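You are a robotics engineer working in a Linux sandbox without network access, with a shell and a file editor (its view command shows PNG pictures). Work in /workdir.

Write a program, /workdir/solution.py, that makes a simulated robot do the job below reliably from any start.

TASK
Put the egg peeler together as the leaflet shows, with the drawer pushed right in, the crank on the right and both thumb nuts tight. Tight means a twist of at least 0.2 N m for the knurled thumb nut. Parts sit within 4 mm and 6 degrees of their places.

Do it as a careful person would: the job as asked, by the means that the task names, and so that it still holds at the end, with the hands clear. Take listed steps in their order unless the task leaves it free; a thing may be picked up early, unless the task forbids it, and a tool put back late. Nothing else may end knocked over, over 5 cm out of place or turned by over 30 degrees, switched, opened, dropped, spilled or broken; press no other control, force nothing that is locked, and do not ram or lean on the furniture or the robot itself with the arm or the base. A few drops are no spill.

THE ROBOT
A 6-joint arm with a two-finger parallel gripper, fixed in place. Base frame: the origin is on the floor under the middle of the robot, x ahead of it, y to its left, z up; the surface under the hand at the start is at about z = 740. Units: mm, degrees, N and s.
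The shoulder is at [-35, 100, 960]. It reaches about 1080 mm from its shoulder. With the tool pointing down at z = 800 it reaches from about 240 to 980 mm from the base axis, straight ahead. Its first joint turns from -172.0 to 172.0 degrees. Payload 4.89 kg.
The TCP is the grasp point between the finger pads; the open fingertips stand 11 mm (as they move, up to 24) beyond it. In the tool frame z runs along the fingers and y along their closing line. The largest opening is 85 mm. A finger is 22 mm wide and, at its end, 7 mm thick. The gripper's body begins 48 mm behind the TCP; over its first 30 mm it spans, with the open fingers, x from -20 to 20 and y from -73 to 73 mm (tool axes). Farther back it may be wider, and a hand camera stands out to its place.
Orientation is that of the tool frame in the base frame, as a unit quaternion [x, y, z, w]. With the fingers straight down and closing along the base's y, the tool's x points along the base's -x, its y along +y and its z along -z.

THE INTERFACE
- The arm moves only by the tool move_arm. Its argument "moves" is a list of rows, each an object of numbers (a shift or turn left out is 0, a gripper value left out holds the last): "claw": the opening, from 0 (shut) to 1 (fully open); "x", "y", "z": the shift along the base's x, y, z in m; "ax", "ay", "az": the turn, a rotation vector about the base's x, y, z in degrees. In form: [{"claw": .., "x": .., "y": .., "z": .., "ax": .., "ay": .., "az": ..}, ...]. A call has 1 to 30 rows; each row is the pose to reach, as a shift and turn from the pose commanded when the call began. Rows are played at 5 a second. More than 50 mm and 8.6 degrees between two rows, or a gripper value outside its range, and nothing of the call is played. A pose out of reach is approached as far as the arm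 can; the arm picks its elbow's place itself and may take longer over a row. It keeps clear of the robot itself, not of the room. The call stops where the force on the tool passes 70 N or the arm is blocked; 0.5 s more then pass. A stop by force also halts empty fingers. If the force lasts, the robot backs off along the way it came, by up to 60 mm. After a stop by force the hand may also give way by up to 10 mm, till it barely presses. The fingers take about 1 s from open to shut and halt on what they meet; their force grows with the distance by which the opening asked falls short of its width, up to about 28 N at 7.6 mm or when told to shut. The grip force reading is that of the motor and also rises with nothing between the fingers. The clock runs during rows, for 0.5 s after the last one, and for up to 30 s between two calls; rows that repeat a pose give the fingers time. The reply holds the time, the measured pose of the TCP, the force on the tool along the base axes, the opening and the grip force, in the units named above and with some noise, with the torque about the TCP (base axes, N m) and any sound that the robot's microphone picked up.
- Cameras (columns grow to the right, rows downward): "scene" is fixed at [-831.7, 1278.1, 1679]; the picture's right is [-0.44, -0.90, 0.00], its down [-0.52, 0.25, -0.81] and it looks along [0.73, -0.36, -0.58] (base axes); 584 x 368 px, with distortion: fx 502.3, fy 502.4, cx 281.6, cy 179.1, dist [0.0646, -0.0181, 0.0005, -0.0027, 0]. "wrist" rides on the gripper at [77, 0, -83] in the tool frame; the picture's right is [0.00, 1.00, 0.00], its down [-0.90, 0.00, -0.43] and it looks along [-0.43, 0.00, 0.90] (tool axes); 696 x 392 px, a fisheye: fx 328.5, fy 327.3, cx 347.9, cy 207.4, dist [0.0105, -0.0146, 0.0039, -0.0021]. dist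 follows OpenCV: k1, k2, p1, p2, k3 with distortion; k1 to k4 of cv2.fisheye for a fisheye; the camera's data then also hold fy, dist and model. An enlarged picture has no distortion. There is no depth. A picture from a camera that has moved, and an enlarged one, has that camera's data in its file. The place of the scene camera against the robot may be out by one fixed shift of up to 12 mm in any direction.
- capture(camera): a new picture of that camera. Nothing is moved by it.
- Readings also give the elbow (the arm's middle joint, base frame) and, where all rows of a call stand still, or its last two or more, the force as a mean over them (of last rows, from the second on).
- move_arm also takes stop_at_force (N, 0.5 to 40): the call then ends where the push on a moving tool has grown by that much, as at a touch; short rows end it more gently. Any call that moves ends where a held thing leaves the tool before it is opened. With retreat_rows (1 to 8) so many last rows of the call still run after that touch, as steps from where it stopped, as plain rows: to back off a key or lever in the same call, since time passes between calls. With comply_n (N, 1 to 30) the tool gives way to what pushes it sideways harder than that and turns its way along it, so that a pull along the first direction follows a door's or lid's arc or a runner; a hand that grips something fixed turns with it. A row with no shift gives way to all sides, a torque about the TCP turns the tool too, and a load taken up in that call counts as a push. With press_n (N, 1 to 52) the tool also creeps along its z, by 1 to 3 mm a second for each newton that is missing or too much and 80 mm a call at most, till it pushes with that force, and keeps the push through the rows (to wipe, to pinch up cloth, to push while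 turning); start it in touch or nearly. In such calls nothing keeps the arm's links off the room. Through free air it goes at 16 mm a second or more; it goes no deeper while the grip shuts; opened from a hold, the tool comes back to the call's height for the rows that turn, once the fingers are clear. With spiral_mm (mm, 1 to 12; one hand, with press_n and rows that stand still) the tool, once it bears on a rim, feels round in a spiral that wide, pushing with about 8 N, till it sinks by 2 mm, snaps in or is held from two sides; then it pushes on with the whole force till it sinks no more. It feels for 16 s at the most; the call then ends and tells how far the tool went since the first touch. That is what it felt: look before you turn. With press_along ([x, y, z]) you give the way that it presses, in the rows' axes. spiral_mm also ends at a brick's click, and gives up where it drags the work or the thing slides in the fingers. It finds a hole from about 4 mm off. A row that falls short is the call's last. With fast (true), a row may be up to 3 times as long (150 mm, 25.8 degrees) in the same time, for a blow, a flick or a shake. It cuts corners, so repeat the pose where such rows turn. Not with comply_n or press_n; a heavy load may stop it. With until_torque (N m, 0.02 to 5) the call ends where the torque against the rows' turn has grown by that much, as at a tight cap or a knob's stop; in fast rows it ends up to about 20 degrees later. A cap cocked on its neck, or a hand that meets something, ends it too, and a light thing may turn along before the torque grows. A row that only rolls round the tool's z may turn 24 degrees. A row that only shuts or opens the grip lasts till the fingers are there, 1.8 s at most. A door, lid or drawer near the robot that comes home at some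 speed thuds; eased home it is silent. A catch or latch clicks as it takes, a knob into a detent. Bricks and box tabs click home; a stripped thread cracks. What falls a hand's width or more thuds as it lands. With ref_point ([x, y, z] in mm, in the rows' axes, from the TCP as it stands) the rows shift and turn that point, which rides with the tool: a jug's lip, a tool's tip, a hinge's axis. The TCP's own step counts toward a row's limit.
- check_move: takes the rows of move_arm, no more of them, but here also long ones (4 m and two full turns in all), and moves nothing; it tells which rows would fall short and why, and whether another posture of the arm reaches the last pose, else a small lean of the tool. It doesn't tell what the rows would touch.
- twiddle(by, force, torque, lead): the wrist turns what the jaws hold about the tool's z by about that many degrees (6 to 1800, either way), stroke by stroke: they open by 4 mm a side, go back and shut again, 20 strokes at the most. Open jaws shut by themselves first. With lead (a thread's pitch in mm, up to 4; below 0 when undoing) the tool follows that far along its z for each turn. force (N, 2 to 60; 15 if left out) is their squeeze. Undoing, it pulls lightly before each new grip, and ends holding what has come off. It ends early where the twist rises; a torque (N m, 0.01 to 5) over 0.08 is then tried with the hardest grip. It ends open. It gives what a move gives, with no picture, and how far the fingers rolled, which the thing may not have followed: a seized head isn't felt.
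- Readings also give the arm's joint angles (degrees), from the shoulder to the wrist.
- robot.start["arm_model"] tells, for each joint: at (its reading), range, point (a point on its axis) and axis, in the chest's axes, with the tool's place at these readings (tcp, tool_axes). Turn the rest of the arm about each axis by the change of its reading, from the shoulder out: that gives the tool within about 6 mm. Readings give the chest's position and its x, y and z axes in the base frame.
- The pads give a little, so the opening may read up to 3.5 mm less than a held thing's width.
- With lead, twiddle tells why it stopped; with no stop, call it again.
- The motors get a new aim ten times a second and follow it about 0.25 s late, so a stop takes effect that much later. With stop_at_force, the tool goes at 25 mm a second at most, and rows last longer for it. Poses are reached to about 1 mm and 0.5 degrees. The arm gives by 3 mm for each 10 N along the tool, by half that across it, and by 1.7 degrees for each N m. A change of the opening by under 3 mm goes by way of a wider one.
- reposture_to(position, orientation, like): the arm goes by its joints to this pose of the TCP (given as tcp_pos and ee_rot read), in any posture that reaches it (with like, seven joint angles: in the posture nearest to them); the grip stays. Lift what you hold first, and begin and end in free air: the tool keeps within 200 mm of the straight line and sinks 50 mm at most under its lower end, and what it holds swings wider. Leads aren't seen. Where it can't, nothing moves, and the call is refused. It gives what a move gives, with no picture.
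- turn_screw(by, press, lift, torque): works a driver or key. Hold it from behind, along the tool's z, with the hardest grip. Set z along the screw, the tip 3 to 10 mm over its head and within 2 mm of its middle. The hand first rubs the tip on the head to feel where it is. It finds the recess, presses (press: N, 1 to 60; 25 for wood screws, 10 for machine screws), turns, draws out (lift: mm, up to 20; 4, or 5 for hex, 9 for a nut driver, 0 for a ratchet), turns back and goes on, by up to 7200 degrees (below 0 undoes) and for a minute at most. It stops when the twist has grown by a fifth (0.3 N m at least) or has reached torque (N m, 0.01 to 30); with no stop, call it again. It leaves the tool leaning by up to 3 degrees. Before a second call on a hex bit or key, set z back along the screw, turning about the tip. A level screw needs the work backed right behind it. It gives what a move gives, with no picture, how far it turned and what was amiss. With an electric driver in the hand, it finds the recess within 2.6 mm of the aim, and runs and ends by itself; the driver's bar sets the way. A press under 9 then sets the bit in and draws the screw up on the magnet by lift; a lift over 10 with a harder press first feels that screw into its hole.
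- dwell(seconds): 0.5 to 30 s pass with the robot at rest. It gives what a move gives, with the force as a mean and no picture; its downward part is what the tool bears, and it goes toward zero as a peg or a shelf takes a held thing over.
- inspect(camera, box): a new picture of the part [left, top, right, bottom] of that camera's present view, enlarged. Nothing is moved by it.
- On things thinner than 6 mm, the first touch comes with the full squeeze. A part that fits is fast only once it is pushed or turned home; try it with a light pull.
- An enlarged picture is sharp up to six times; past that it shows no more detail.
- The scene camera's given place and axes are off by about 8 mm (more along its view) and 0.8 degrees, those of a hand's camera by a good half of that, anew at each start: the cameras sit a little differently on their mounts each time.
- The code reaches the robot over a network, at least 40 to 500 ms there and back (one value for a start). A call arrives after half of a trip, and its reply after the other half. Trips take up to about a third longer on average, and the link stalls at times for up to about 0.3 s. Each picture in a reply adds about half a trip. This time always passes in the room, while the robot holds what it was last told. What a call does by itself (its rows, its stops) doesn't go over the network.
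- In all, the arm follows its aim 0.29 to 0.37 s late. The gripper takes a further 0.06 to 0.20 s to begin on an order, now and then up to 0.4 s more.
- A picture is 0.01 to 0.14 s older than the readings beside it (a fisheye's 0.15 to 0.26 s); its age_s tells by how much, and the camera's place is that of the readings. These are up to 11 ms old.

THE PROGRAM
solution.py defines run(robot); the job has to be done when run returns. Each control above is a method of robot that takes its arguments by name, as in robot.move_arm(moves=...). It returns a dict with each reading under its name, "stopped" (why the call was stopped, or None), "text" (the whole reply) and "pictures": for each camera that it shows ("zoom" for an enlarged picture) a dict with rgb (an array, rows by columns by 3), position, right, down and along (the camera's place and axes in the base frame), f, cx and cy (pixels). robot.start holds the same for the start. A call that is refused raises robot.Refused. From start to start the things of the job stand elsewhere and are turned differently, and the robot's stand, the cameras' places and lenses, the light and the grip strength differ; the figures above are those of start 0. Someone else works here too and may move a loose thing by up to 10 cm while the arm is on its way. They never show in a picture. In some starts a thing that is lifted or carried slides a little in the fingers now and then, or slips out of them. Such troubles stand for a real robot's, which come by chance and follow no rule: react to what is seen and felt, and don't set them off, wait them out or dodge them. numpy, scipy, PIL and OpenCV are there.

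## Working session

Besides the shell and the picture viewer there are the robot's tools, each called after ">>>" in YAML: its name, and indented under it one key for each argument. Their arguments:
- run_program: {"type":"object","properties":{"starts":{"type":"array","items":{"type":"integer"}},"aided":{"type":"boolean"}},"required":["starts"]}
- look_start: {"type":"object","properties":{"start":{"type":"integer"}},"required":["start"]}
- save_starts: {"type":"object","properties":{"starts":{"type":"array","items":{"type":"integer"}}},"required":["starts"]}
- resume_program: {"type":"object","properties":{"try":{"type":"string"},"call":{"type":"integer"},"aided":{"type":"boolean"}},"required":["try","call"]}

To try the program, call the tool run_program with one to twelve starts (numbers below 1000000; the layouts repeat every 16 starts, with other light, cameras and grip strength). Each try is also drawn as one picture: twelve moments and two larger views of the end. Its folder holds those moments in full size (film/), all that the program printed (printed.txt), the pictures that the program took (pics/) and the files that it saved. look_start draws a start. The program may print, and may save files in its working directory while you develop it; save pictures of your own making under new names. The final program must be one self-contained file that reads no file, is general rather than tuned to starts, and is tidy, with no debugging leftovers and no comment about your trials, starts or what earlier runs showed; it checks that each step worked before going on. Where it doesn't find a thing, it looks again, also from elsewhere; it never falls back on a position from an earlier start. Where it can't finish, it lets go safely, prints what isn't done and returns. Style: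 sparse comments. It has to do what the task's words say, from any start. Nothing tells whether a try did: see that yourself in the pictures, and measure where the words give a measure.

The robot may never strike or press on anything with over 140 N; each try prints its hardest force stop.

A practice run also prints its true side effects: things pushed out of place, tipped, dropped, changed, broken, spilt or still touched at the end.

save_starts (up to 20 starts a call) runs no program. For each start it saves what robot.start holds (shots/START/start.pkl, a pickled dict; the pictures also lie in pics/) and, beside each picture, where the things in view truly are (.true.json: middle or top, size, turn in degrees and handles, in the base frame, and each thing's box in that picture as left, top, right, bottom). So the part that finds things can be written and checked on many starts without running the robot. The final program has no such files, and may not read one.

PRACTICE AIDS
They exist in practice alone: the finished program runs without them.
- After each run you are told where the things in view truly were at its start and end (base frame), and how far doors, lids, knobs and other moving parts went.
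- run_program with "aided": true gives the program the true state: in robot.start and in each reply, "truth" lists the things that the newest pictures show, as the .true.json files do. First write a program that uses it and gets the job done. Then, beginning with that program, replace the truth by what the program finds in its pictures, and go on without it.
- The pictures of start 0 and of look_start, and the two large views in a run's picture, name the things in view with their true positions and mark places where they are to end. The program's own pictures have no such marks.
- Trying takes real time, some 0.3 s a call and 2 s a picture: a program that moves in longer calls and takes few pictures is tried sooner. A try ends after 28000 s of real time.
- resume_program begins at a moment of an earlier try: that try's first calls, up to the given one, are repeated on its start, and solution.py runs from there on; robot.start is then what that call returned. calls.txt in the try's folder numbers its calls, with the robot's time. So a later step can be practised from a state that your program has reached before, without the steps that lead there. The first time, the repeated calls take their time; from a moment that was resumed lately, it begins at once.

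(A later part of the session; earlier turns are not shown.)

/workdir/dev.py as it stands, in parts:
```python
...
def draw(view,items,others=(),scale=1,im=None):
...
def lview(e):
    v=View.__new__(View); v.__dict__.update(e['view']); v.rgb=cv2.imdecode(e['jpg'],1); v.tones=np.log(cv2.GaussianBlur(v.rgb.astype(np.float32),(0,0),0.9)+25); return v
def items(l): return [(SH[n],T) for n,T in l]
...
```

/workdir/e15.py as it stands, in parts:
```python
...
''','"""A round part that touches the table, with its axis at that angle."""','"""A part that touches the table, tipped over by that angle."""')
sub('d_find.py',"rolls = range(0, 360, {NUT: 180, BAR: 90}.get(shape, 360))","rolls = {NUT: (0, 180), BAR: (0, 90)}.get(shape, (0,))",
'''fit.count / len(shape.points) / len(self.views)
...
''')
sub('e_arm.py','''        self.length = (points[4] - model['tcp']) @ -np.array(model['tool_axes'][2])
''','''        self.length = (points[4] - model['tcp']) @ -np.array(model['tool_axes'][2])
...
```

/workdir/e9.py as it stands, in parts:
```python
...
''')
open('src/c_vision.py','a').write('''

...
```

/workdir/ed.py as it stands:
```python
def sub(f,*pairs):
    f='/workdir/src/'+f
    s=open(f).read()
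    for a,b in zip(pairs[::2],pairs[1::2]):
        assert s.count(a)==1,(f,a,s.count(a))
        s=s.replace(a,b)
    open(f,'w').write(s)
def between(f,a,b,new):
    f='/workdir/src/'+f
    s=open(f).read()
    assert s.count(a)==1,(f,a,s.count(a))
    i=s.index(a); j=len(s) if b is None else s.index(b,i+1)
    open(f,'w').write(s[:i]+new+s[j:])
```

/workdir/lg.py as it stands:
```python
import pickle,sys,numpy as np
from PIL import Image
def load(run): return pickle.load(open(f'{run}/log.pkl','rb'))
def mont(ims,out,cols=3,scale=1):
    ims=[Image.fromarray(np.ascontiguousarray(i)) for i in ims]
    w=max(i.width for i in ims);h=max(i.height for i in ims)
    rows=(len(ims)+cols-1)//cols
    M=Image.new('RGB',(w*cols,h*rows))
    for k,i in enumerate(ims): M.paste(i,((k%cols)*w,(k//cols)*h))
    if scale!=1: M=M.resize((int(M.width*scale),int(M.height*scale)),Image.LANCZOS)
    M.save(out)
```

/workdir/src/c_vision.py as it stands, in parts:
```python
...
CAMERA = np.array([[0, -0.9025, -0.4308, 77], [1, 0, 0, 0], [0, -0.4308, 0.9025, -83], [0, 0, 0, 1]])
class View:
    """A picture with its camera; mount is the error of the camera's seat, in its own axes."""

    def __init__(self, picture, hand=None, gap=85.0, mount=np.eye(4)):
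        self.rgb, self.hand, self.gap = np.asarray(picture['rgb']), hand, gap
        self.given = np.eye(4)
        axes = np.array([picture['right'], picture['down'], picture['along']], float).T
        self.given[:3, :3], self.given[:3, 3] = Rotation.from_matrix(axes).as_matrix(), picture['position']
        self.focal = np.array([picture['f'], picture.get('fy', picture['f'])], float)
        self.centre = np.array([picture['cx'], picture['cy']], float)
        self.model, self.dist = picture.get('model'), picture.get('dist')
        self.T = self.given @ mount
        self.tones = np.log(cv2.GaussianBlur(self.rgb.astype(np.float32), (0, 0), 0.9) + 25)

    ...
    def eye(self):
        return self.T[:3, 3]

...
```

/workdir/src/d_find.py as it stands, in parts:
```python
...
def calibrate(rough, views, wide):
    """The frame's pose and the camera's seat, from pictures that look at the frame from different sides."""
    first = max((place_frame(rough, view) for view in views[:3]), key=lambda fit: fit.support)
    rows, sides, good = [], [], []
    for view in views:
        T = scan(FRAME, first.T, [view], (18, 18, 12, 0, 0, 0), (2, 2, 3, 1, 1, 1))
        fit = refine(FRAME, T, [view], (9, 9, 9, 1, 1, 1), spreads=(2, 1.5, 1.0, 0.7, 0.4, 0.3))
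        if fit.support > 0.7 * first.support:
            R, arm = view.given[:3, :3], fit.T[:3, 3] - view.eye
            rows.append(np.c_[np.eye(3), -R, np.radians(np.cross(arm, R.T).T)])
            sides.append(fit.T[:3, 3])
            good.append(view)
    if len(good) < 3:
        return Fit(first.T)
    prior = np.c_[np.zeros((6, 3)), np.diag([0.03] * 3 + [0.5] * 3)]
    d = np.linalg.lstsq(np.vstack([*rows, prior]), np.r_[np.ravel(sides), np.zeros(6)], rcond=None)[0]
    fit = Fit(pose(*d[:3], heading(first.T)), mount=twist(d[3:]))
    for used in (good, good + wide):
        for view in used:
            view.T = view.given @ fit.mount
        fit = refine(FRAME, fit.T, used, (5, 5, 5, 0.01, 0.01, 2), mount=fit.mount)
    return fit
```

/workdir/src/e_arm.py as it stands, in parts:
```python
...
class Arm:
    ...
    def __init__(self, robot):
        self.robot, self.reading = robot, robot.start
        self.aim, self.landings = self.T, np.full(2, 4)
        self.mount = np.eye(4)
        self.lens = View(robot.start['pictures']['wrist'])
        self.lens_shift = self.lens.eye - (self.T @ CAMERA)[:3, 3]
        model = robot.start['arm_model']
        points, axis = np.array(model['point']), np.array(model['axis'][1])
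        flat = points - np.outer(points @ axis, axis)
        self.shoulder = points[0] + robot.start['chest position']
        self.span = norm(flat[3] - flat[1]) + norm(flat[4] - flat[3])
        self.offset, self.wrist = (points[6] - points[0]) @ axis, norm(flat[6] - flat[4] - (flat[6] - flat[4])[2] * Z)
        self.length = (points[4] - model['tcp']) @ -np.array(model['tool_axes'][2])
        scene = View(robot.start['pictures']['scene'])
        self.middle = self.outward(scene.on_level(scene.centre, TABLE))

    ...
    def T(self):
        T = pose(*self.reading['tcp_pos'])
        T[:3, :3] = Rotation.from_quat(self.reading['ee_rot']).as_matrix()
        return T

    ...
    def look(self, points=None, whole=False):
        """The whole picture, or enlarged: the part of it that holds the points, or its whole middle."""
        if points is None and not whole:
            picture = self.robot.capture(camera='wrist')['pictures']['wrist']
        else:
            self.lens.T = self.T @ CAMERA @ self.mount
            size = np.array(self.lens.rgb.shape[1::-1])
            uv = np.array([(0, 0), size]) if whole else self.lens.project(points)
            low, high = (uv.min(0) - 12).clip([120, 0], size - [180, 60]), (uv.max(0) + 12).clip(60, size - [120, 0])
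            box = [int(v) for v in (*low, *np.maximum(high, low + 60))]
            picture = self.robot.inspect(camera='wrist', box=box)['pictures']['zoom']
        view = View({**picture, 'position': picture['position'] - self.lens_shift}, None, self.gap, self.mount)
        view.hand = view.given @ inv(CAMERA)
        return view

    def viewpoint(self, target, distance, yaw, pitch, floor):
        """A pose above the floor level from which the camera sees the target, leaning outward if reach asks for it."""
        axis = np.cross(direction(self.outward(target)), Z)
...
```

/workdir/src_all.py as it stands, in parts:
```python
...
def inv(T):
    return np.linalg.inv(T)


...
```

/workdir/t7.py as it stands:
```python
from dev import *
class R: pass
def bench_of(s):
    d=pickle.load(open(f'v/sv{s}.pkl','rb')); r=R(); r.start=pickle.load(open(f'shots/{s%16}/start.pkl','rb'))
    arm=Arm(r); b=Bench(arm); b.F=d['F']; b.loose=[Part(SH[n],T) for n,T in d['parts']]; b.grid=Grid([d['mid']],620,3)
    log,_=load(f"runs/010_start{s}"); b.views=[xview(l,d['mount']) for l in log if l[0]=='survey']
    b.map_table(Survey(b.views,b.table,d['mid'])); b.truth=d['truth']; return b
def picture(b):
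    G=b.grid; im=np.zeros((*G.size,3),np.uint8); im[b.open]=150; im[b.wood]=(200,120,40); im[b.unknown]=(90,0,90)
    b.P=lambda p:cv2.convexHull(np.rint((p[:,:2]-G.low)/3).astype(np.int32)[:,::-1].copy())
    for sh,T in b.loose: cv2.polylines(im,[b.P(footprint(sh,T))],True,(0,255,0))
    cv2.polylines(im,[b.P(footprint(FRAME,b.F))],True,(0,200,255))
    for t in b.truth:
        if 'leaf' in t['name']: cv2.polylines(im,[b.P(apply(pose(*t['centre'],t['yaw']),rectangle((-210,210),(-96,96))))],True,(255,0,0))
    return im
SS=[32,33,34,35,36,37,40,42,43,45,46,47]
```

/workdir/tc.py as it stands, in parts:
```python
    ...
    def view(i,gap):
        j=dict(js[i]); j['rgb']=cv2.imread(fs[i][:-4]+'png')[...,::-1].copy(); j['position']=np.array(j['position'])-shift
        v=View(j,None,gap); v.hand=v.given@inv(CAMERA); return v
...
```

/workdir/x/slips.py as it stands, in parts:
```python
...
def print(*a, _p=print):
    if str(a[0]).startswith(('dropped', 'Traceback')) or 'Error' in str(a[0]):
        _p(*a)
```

```bash
cd /workdir; python - <<'E'
from ed import *
sub('d_find.py','for used in (good, good + wide):','for used in (good, *[good + wide] * 4):')
E
python tc.py | cut -c1-140
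```

```text
015_start64 0.76 [ 331.6   825.01  739.26 -171.7 ] mount [-2.39  0.86 -4.83 -0.17 -0.04 -0.09] sup [0.82 0.87 0.73 0.79 0.84] 7s
017_start80 0.79 [ 330.42  824.52  738.96 -171.7 ] mount [-5.17  2.48 10.8  -0.   -0.34  0.06] sup [0.79 0.89 0.81 0.83 0.83] 7s
015_start65 0.78 [427.2  730.75 739.76 103.65] mount [ 1.8   0.95 -2.32  0.01  0.15 -0.04] sup [0.91 0.83 0.84 0.83 0.87] 7s
017_start81 0.78 [427.02 730.62 739.07 103.64] mount [-0.47  0.38 -7.09 -0.23  0.09  0.37] sup [0.9  0.81 0.84 0.81 0.89] 6s
015_start66 0.78 [ 337.74  764.94  738.56 -103.75] mount [ 1.88  3.97 -7.4   0.28  0.12 -0.37] sup [0.83 0.85 0.79 0.81 0.81] 7s
017_start82 0.80 [ 337.81  764.49  738.98 -103.75] mount [ -3.4    1.25 -10.04   0.11   0.19   0.4 ] sup [0.86 0.81 0.87 0.84 0.88] 6s
015_start67 0.75 [406.34 815.26 738.91 -44.05] mount [-4.   -2.8  -3.91  0.25 -0.18  0.02] sup [0.87 0.86 0.78 0.8  0.88] 8s
017_start83 0.73 [405.78 815.2  739.63 -44.03] mount [ 0.17  3.58 -7.93  0.05 -0.18  0.44] sup [0.83 0.78 0.78 0.77 0.81] 7s
015_start68 0.80 [748.31 382.97 739.56  47.9 ] mount [ 1.77 -3.67 -3.77 -0.06  0.41  0.58] sup [0.88 0.86 0.88 0.85 0.88] 7s
017_start84 0.76 [747.76 383.3  739.07  47.91] mount [-4.1  -0.8   1.13 -0.34 -0.08  0.55] sup [0.89 0.78 0.82 0.84 0.82] 7s
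017_start85 0.77 [309.25 756.85 739.23 -42.27] mount [-3.53 -1.27 -0.14  0.06 -0.06 -0.  ] sup [0.89 0.85 0.81 0.81 0.85] 8s
015_start70 0.81 [332.76 728.56 739.36 -89.01] mount [-0.42  1.68  1.1   0.32  0.3   0.23] sup [0.88 0.88 0.86 0.89 0.85] 7s
017_start86 0.79 [332.09 728.32 738.86 -88.92] mount [ 2.84  4.95  9.38 -0.27  0.22  0.15] sup [0.87 0.86 0.88 0.84 0.83] 8s
015_start71 0.77 [301.01 718.63 739.35 -46.89] mount [-2.28  4.22  6.05 -0.39 -0.02  0.25] sup [0.88 0.85 0.81 0.81 0.86] 8s
017_start87 0.80 [300.69 719.2  739.26 -46.88] mount [ 2.37  1.31 -6.77  0.68 -0.13 -0.11] sup [0.92 0.88 0.86 0.84 0.9 ] 7s
015_start72 0.77 [733.47 422.68 739.92   9.2 ] mount [ 6.37  4.71 -2.98 -0.47  0.07 -0.15] sup [0.77 0.82 0.84 0.81 0.77] 8s
017_start88 0.76 [733.05 422.75 739.28   9.22] mount [ 2.73 -1.42 -4.13  0.26  0.09  0.44] sup [0.85 0.8  0.8  0.84 0.79] 7s
020_start104 0.72 [733.52 421.84 739.16   9.22] mount [ 5.59  0.28 -2.4   0.25  0.13 -0.24] sup [0.76 0.78 0.78 0.78 0.75] 7s
015_start73 0.78 [314.65 766.68 739.83 -58.03] mount [ 2.52  0.9  -1.91  0.22  0.45 -0.2 ] sup [0.89 0.86 0.84 0.82 0.85] 7s
017_start89 0.78 [315.06 766.96 739.59 -57.98] mount [ 1.27 -2.88  9.36  0.04  0.19  0.31] sup [0.89 0.84 0.81 0.82 0.89] 8s
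020_start105 0.76 [313.01 767.08 744.34 -58.02] mount [ -2.19  -3.64 -16.4   -0.24  -0.07   0.53] sup [0.9  0.84 0.74 0.83 0.87] 7s
015_start74 0.77 [ 449.56  802.5   739.32 -133.51] mount [-5.57  1.11 -8.47 -0.08 -0.33  0.12] sup [0.77 0.83 0.83 0.87 0.79] 7s
017_start90 0.80 [ 449.51  802.59  739.34 -133.55] mount [-1.15  0.95 -2.37 -0.07  0.2   0.09] sup [0.84 0.87 0.85 0.88 0.86] 8s
020_start106 0.82 [ 449.57  802.22  739.93 -133.55] mount [-3.26 -3.22  6.02  0.17  0.02 -0.19] sup [0.86 0.87 0.89 0.87 0.86] 8s
015_start75 0.73 [423.9  781.6  739.68   4.05] mount [ 1.01 -0.55 11.31 -0.69  0.61  0.07] sup [0.81 0.82 0.77 0.74 0.84] 8s
017_start91 0.78 [424.71 781.56 739.15   4.01] mount [-6.18  3.37 -1.47  0.29  0.52  0.07] sup [0.87 0.88 0.81 0.83 0.82] 7s
020_start107 0.75 [424.26 781.51 739.91   4.05] mount [-2.15  3.35  2.11 -0.18 -0.05  0.11] sup [0.86 0.87 0.79 0.79 0.85] 7s
020_start108 0.76 [280.71 753.97 739.7  -44.21] mount [ 2.81 -2.14  0.76  0.14  0.21 -0.16] sup [0.87 0.86 0.79 0.8  0.85] 8s
020_start109 0.78 [272.99 674.74 738.77 -36.13] mount [-4.    3.72 -4.45 -0.05  0.02 -0.32] sup [0.86 0.87 0.84 0.82 0.83] 7s
015_start79 0.79 [360.75 649.31 739.66 119.23] mount [ 1.02 -1.88 -2.63  0.12 -0.11  0.31] sup [0.87 0.82 0.85 0.81 0.83] 7s
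```

```bash
cd /workdir; python - <<'E'
from ed import *
sub('c_vision.py','''    def __init__(self, picture, hand=None, gap=85.0, mount=np.eye(4)):
        self.rgb, self.hand, self.gap = np.asarray(picture['rgb']), hand, gap
''','''    def __init__(self, picture, tcp=None, gap=85.0, mount=np.eye(4)):
        self.rgb, self.hand, self.gap = np.asarray(picture['rgb']), None, gap
''','''picture['position']
        self.focal''','''picture['position']
        if tcp is not None:
            self.hand = self.given @ inv(CAMERA)
            self.hand[:3, 3] = tcp
            self.given = self.hand @ CAMERA
        self.focal''')
sub('e_arm.py','''        self.lens_shift = self.lens.eye - (self.T @ CAMERA)[:3, 3]
''','','''        view = View({**picture, 'position': picture['position'] - self.lens_shift}, None, self.gap, self.mount)
        view.hand = view.given @ inv(CAMERA)
        return view
''','''        return View(picture, self.T[:3, 3], self.gap, self.mount)
''')
E
sed -i 's/return View(l\[1\],H,r\[.finger_gap.\],mount)/return View(l[1],H[:3,3],r["finger_gap"],mount)/' dev.py
for s in 106 107 109; do echo == $s; grep -E "DROPPED|TROUBLE|FAILED|CRASH|seek close|aside|take" runs/020_start$s/log.txt | cut -c1-170; done; tail -3 runs/020_start109/log.txt | cut -c1-600
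```

```text
== 106
  31   60.0 aside shell drawer inf
  31   60.0 aside water funnel 0.92 0 52.60 0.02 0.00 [0. 0. 1.] [494.69 485.68 739.93]
  48  133.1 aside thumb nut 0.96 0 24.60 0.00 0.00 [0. 0. 1.] [422.69 461.68 739.93]
  64  175.0 aside thumb nut 1.90 10 24.60 10.00 10.00 [0. 0. 1.] [170.69 605.68 739.93]
 116  327.6 take shell drawer 0.29 0 [132.66   0.01  -0.06] [113.09  -0.    -0.  ]
 141  386.1 take bearing bar 0.92 8 [27.13  7.99  0.01] [23.09  8.   -0.  ]
 149  404.4 DROPPED bearing bar 2 [730.7 386.6 948. ]
 149  404.4 TROUBLE it slipped out of the fingers 
 185  506.7 seek close bearing bar <0.90 n908> 0.38 [734.02 388.37 748.44] [ 0.01 -0.01  1.  ] #12
 185  506.7 take bearing bar 0.94 8 [45.89  8.   -0.  ] [23.74  8.   -0.  ]
 207  583.3 take bearing bar 0.49 0 [125.14  -0.    -0.03] [23.74 -0.   -0.  ]
 233  636.8 take splash guard 0.08 0 [45.6  -0.02 -0.07] [113.74  -0.     0.  ]
 241  654.7 DROPPED splash guard 3 [629.7 453.8 992.7]
 241  654.7 TROUBLE it slipped out of the fingers 
 277  754.8 seek close splash guard <0.74 n815> 0.30 [692.21 393.79 753.92] [ 0.68 -0.66 -0.33] #27
 277  754.8 take splash guard 11.42 0.00 [45.73 -0.01 19.04] [-66.28   0.    85.  ]
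 320  882.1 take spray pipe 0.10 0 [-44.23  -0.    -0.03] [23.72 -0.   -0.  ]
 328  900.3 DROPPED spray pipe 7 [ 496.2  582.4 1045.1]
 328  900.3 TROUBLE it slipped out of the fingers 
 364 1000.3 seek close spray pipe <0.94 n979> 0.75 [548.36 555.68 805.63] [-0.  0. -1.] #39
 373 1051.5 seek close water funnel <0.76 n680> 0.37 [433.43 546.4  762.6 ] [0.06 0.83 0.55] #43
 373 1051.5 take spray pipe inf
 373 1051.5 TROUBLE the spray pipe is out of reach 
 409 1179.2 seek close spray pipe <0.93 n980> 0.75 [548.42 555.77 805.51] [-0. -0. -1.] #47
 418 1230.3 seek close water funnel <0.78 n680> 0.39 [433.58 546.21 763.03] [0.06 0.83 0.55] #51
 418 1230.3 take spray pipe inf
 418 1230.3 TROUBLE the spray pipe is out of reach 
 418 1230.3 FAILED spray pipe
== 107
  42  115.2 take shell drawer 0.26 0 [134.58  -0.     0.04] [-41.29  -0.    -0.  ]
  68  176.3 take bearing bar 0.42 0 [42.93 -0.    0.  ] [48.71 -0.    0.  ]
  76  195.1 DROPPED bearing bar 10 [348.7 755.6 990.3]
  76  195.1 TROUBLE it slipped out of the fingers 
 112  290.0 seek close bearing bar <0.89 n903> 0.37 [280.4  622.88 748.49] [ 0.01 -0.01  1.  ] #6
 112  290.0 take bearing bar 0.42 0 [48.35 -0.    0.  ] [48.69 -0.    0.  ]
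 134  363.4 take bearing bar 0.41 0 [45.82 -0.01 -0.  ] [48.69 -0.    0.  ]
 156  407.1 take splash guard 0.11 0 [48.94 -0.02 -0.06] [138.69   0.     0.  ]
 164  424.1 DROPPED splash guard 0 [625.6 394.9 918.5]
 164  424.1 TROUBLE it slipped out of the fingers 
 200  519.4 seek close splash guard <0.74 n835> 0.31 [632.93 403.69 783.05] [-0. -0.  1.] #21
 200  519.4 take splash guard 0.11 0 [49.17 -0.    0.  ] [138.7  -0.    0. ]
 221  592.3 take spray pipe 0.08 0 [-40.69  -0.03  -0.  ] [48.7 -0.  -0. ]
 229  612.5 DROPPED spray pipe 10 [ 439.4  600.  1044.8]
 229  612.5 TROUBLE it slipped out of the fingers 
 265  708.7 seek close spray pipe <0.75 n1200> 0.66 [575.52 580.32 749.39] [-0.87  0.49  0.04] #31
 265  708.7 take spray pipe 33.42 75 [151.08 -12.6    1.66] [48.67 75.   -0.  ]
 269  744.4 TROUBLE the fingers met something above the spray pipe 
 305  843.5 seek close spray pipe <0.75 n1199> 0.65 [575.52 580.27 749.3 ] [-0.87  0.49  0.04] #36
 305  843.5 take spray pipe 33.60 75 [151.11 -12.58   1.74] [48.7 75.  -0. ]
 309  879.5 TROUBLE the fingers met something above the spray pipe 
 309  879.5 FAILED spray pipe
== 109
  31   59.0 take shell drawer 0.23 0 [134.91   0.06   0.  ] [143.87   0.     0.01]
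  56  148.5 take bearing bar 0.45 0 [64.26  0.   -0.02] [53.87 -0.01  0.  ]
  64  168.8 DROPPED bearing bar 10 [247.  633.9 983.9]
  64  168.8 TROUBLE it slipped out of the fingers 
  99  269.3 seek close bearing bar <0.60 n780> 0.11 [ 95.09 853.83 737.17] [-0.69  0.71  0.13] #6
 108  325.5 seek close bearing bar <0.81 n329> 0.10 [ 95.37 872.14 739.98] [ 0.64 -0.66 -0.39] #10
 117  378.1 seek close bearing bar <0.53 n705> 0.07 [206.5  652.95 780.45] [0.59 0.81 0.04] #14
 145  491.6 seek close bearing bar <0.84 n330> 0.09 [ 91.78 869.39 741.81] [ 0.59 -0.61 -0.53] #18
 154  544.6 seek close bearing bar <0.54 n361> 0.05 [258.08 611.2  762.65] [ 0.57  0.77 -0.3 ] #22
 163  595.7 seek close bearing bar <0.66 n223> 0.03 [194.78 740.06 769.67] [ 0.55 -0.4  -0.73] #26
 191  710.5 seek close bearing bar <0.52 n774> 0.09 [ 90.38 848.14 740.24] [-0.69  0.71  0.16] #30
 200  763.2 seek close bearing bar <0.43 n633> 0.03 [203.74 655.57 765.97] [0.59 0.81 0.02] #34
 200  763.2 take bearing bar 0.46 0 [-4.63 -0.   -0.01] [53.89 -0.01  0.  ]
 260  946.9 seek close bearing bar <0.55 n834> 0.14 [-21.84 934.68 750.46] [ 0.59 -0.7  -0.41] #43
 260  946.9 aside bearing bar 18.11
 260  946.9 aside feed spiral 1.98 8 29.60 9.07 8.94 [0.07 0.12 0.99] [477.35 728.97 754.26]
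 277 1027.0 aside bearing bar 12.73 0 16 25.22 0.00 [-0.71 -0.71  0.  ] [651.01 482.63 747.76]
 280 1039.9 TROUBLE the bearing bar is not where it was 
 315 1141.9 seek close bearing bar <0.54 n336> 0.04 [141.93 824.57 744.34] [ 0.65 -0.67 -0.37] #50
 324 1194.4 seek close bearing bar <0.53 n359> 0.05 [136.17 821.63 739.18] [ 0.64 -0.66 -0.38] #54
 334 1249.7 seek close bearing bar <0.48 n618> 0.07 [113.27 845.53 752.38] [ 0.06 -0.07  1.  ] #58
 363 1366.3 seek close bearing bar <0.48 n854> 0.10 [ 95.25 862.8  759.85] [-0.1   0.1  -0.99] #62
 372 1418.0 seek close bearing bar <0.81 n384> 0.11 [135.04 823.16 736.5 ] [ 0.63 -0.65 -0.43] #66
 382 1476.4 seek close bearing bar <0.52 n708> 0.05 [ 104.63 1103.95  760.42] [0.54 0.51 0.67] #70
 413 1601.9 seek close bearing bar <0.39 n916> 0.05 [-216.09 1047.96  759.49] [-0.56  0.56  0.6 ] #74
 422 1657.7 seek close bearing bar <0.71 n397> 0.09 [141.59 829.54 734.75] [ 0.64 -0.66 -0.39] #78
 432 1715.9 seek close bearing bar <0.46 n640> 0.07 [112.   844.67 753.5 ] [ 0.04 -0.02  1.  ] #82
 432 1715.9 FAILED right bar
 433 1750.2 take splash guard 0.12 0 [47.89 -0.04 -0.07] [143.9    0.     0.01]
 441 1772.0 DROPPED splash guard 3 [534.4 281.8 991.1]
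 441 1772.0 TROUBLE it slipped out of the fingers 
 477 1872.0 seek close splash guard <0.77 n839> 0.33 [597.83 209.89 741.04] [ 0.74 -0.67  0.  ] #87
 477 1872.0 take splash guard 6.02 0.00 [47.97  0.3  -0.27] [143.92   0.   -84.99]
 481 1904.4 TROUBLE the fingers met something above the splash guard 
 517 2003.3 seek close splash guard <0.73 n844> 0.30 [598.11 210.34 742.21] [ 0.74 -0.67 -0.01] #92
 517 2003.3 take splash guard 6.40 0.00 [47.88 -0.03  0.32] [143.91   0.   -84.99]
 522 2045.8 TROUBLE the fingers missed the splash guard 
 522 2045.8 FAILED splash guard
 523 2047.5 CRASH Traceback (most recent call last): |   File "solution.py", line 2298, in run |     job.withdraw() |     ~~~~~~~~~~~~^^ |   File "solution.py", line 2117
 522 2045.8 FAILED splash guard
 523 2047.5 STOPPED stopped in row 2: the held thing left the tool; the commanded pose is now the measured one
 523 2047.5 CRASH Traceback (most recent call last): |   File "solution.py", line 2298, in run |     job.withdraw() |     ~~~~~~~~~~~~^^ |   File "solution.py", line 2117, in withdraw |     arm.move(arm.within_reach(arm.aim @ pose(z=-70)), step=15, stop_at_force=15) |     ~~~~~~~~^^^^^^^^^^^^^^^^^^^^^^^^^^^^^^^^^^^^^^^^^^^^^^^^^^^^^^^^^^^^^^^^^^^^ |   File "solution.py", line 1043, in move |     stopped = self.play(poses[:n], gap, **options) |   File "solution.py", line 1014, in play |     raise Trouble('it slipped out of the fingers') | <run_path>.Trouble: it slipped out of the fingers | 
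```

```bash
cd /workdir; python -c "
from dev import *
L=load('runs/020_start109'); M=load('runs/020_start106'); N=load('runs/020_start107')
ims=[draw(lview(l[k]),items(l[k]['draw'])) for l,k in ((L,14),(L,15),(L,87),(L,92),(M,39),(N,31))]
mont(ims,'v/a.png',3,0.7)
for k in (14,15,16,17,22): print([(t['name'],t['centre'],t.get('tilt')) for t in L[k]['truth'].values() if 'bar' in t['name']])
"; sed -n '/take splash guard 6.02/,$p' runs/020_start109/log.txt | cut -c1-170 | grep -v "also\|seek wide\|loose"
```

```text
[('bearing bar', [276.0, 383.0, 748.0], 0), ('bearing bar', [259.0, 633.0, 815.0], 67)]
[('bearing bar', [276.0, 383.0, 748.0], 0), ('bearing bar', [259.0, 633.0, 815.0], 67)]
[('bearing bar', [276.0, 383.0, 748.0], 0), ('bearing bar', [259.0, 633.0, 815.0], 67)]
[('bearing bar', [276.0, 383.0, 748.0], 0), ('bearing bar', [259.0, 633.0, 815.0], 67)]
[('bearing bar', [276.0, 383.0, 748.0], 0), ('bearing bar', [259.0, 633.0, 815.0], 67)]
 477 1872.0 take splash guard 6.02 0.00 [47.97  0.3  -0.27] [143.92   0.   -84.99]
 479 1899.2 spot splash guard <0.91 n147> [ 0.01  0.07 -0.   -0.    0.   -0.1 ] #91
 481 1904.4 descend stopped in row 14: the force on the tool changed by as much as was asked; the commanded pose now lies on the row's line, as far along as the tool got 
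 481 1904.4 TROUBLE the fingers met something above the splash guard 
 508 1951.0 follow <0.83 n1981> [-0.11  0.09  0.   -0.   -0.   -0.  ]
 517 2003.3 seek close splash guard <0.73 n844> 0.30 [598.11 210.34 742.21] [ 0.74 -0.67 -0.01] #92
 517 2003.3 STEP splash guard
 517 2003.3 take splash guard 6.40 0.00 [47.88 -0.03  0.32] [143.91   0.   -84.99]
 519 2037.5 spot splash guard <0.68 n123> [-0.81 -0.25 -0.   -0.    0.    0.23] #96
 521 2042.9 descend None [ 0.26 -0.21 -1.42 -0.14  0.14  0.06] [-0.2 -0.5  2.3]
 522 2045.8 grip 0.20 75 25.50 [-1.23  0.69 25.97]
 522 2045.8 TROUBLE the fingers missed the splash guard 
 522 2045.8 FAILED splash guard
 523 2047.5 STOPPED stopped in row 2: the held thing left the tool; the commanded pose is now the measured one
 523 2047.5 CRASH Traceback (most recent call last): |   File "solution.py", line 2298, in run |     job.withdraw() |     ~~~~~~~~~~~~^^ |   File "solution.py", line 2117
```

View /workdir/v/a.png

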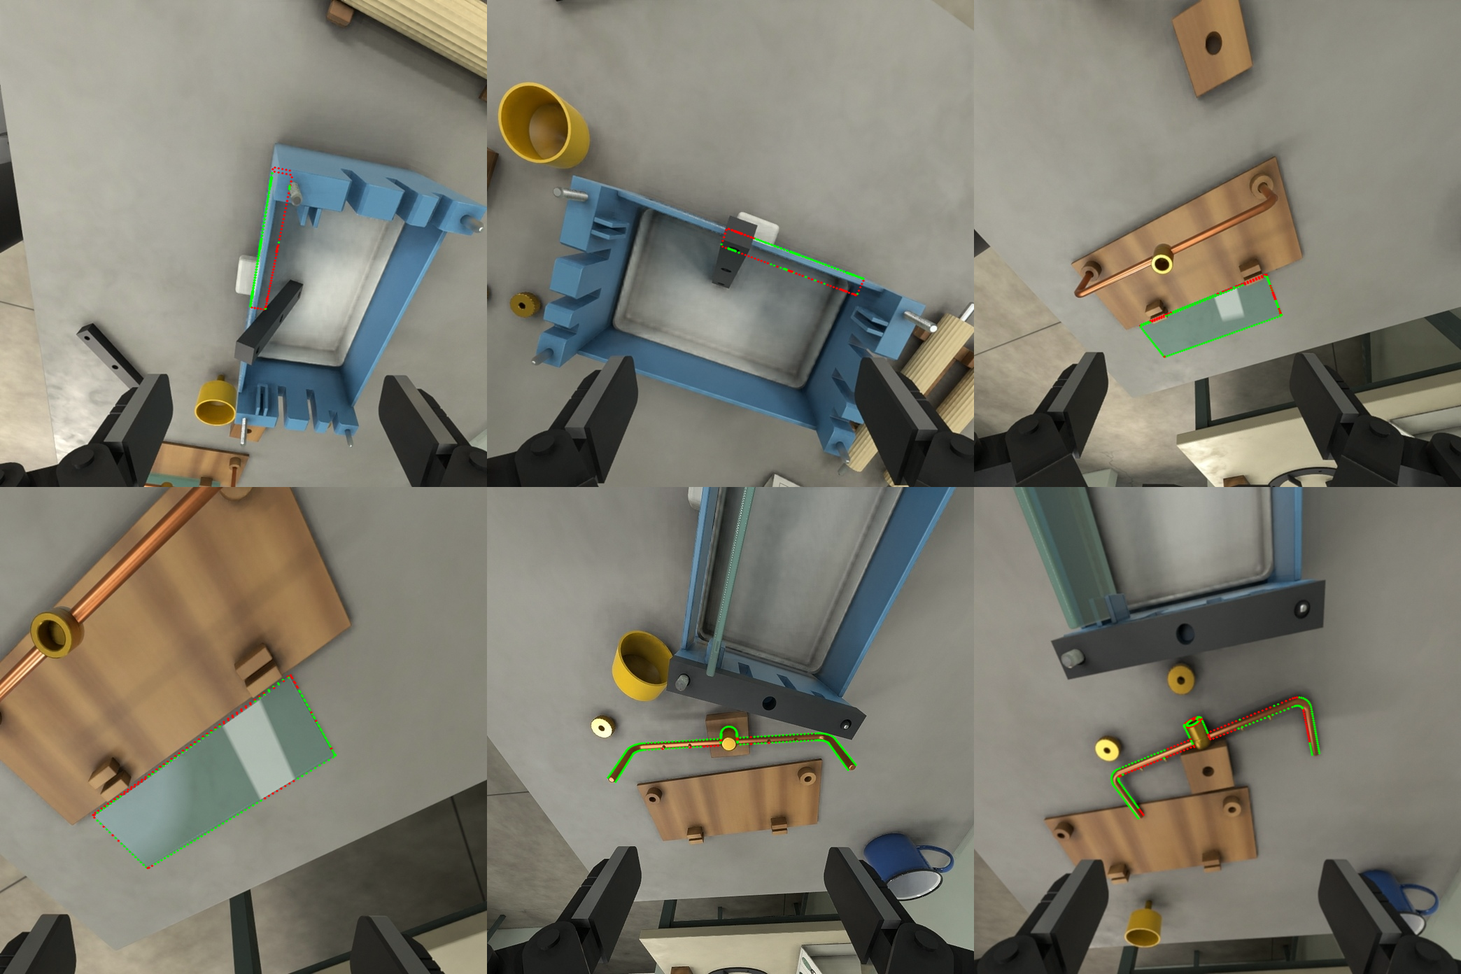

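```bash
cd /workdir; grep -n "^def \|^class \|^[A-Z_, ]* = " src/b_shapes.py | cut -c1-170; sed -n '/^def pipe_shape/,/^def /p;/^def middle/,$p' src/b_shapes.py | head -90; cat t20.py
```

```text
4:class Shape:
79:class Turned:
90:WALL_TOP, WALL_IN, WALL_OUT, HALF_DEPTH, FLOOR = 125.0, 103.0, 120.9, 64.9, 8.0
91:FRONT_TOP, BACK_TOP, PANEL_IN, OPENING_TOP = 98.0, 100.0, 61.2, 48.3
92:POST_X, POST_Y, STUD_TOP, PIN_TOP = 112.0, 55.0, 155.0, 145.0
93:ROLLER_Y, ROLLER_SLOT, SPIRAL_Y, SPIRAL_SLOT, SLOT_HALF = 16.5, 81.4, 39.0, 108.2, 4.6
94:GUARD_Y, GUARD_SEAT, CRANK, HUB_TOP = -40.0, 96.4, 45.0, 89.0
97:def frame_shape():
132:def drawer_shape():
152:def roller_shape():
163:def spiral_shape():
177:def bar_shape():
185:def nut_shape():
197:def guard_shape():
205:def pipe_shape():
217:def funnel_shape():
229:def hand_shape(gap):
241:FRAME, DRAWER, ROLLER, SPIRAL = frame_shape(), drawer_shape(), roller_shape(), spiral_shape()
242:BAR, NUT, GUARD, PIPE, FUNNEL = bar_shape(), nut_shape(), guard_shape(), pipe_shape(), funnel_shape()
246:def middle(shape):
250:def rolled_over(shape, T, roll):
254:def tipped(shape, pitch, roll=0):
256:    T = pose(pitch=pitch, roll=roll) @ pose(*-middle(shape))
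260:def levelled(shape, T):
266:def deviation(shape, T, P):
def pipe_shape():
    s = Shape('spray pipe')
    for side in (-1, 1):
        s.rod((side * POST_X, 0, 0), (side * POST_X, 0, 56), 3.85, 2.5)
        s.rod((side * 11, 0, 68.3), (side * 100, 0, 68.3), 3.85)
        s.ring(np.array([side * 99.7, 0, 56]), 12.3, (side * X, Z), (0, 90), 3.85)
    s.rod((0, 0, 63), (0, 0, HUB_TOP), 9.6, 2)
    s.ring(HUB_TOP * Z, 9.6)
    s.ring(HUB_TOP * Z, 6.6, step=1)
    return s


def funnel_shape():
def middle(shape):
    return (shape.points.min(0) + shape.points.max(0)) / 2 * (X if shape is SPIRAL else 1)


def rolled_over(shape, T, roll):
    return T @ pose(*middle(shape), roll=roll) @ pose(*-middle(shape))


def tipped(shape, pitch, roll=0):
    """A part that touches the table, tipped over by these angles."""
    T = pose(pitch=pitch, roll=roll) @ pose(*-middle(shape))
    return raised(T, -apply(T, shape.points[shape.radii == 0])[:, 2].min())


def levelled(shape, T):
    """The shape at T in level axes through its middle, with the pose of these axes."""
    axes = pose(*apply(T, middle(shape)), heading(T))
    return Turned(shape, inv(axes) @ T), axes


def deviation(shape, T, P):
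    """How far the shape at T is from P, with 1.5 degrees as 1 mm; turns about its own axis do not count."""
    axes = {ROLLER: [0], SPIRAL: [0], NUT: [2], FUNNEL: [2]}.get(shape, [0, 1, 2])
    turn = np.degrees(norm((T - P)[:3, axes].T).max())
    return max(norm(apply(T, middle(shape)) - apply(P, middle(shape))), turn / 1.5)
from t7 import *
import time
rng=np.random.default_rng(int(sys.argv[2]) if len(sys.argv)>2 else 0)
shape=SH[sys.argv[1]]
for s in SS[::2]:
    b=bench_of(s); job=Job.__new__(Job); job.bench=b; job.arm=b.arm
    keep={NUT:(GUARD,PIPE,FUNNEL),BAR:(GUARD,PIPE,FUNNEL,NUT)}.get(shape,())
    b.loose=[p for p in b.loose if p.shape in keep]
    for k in range(3):
        while True:
            c=b.arm.polar(rng.uniform(450,970),rng.uniform(-15,25),b.table)
            o=b.obstacles()
            if norm(o[:,:2]-c[:2]).min()>14+20*(shape is FUNNEL)+50*(shape is BAR) and b.open[b.grid.index(c)] and not b.grid.hull(footprint(FRAME,b.F,13))[b.grid.index(c)]: break
        part=Part(shape,pose(*c,rng.uniform(0,360))@(pose(z=9,roll=90)@pose(z=-8) if shape is BAR else tipped(shape,rng.choice([90,90,180]))),True); b.loose.append(part); t0=time.time()
        out=f'{s} r{norm(c[:2]-b.arm.shoulder[:2]):.0f} d{norm(o[:,:2]-c[:2]).min():.0f} {np.degrees(np.arccos(part.T[2,2])):.0f}'
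        for m in range(5):
            t=job.way_aside(part)
            if t.cost>40: out+=f' FAIL {t.cost:.0f}'; break
            a=np.degrees(np.arccos(np.clip(t.target[2,2],-1,1)))
            out+=f' | c{t.cost:.1f} p{t.grip.pitch} w{t.grip.width:.0f} {lean(t.source@t.grip.T):.0f}>{lean(t.target@t.grip.T):.0f} to {a:.0f}'
            if a<30: break
            if shape is BAR: part.T=t.target; continue
            part.T=pose(*apply(t.target,middle(shape))[:2],b.table,bearing(t.target[:,2]))@tipped(shape,90 if a<135 else 180)
        b.loose.remove(part); print(out,f'{time.time()-t0:.0f}s',flush=True)
```

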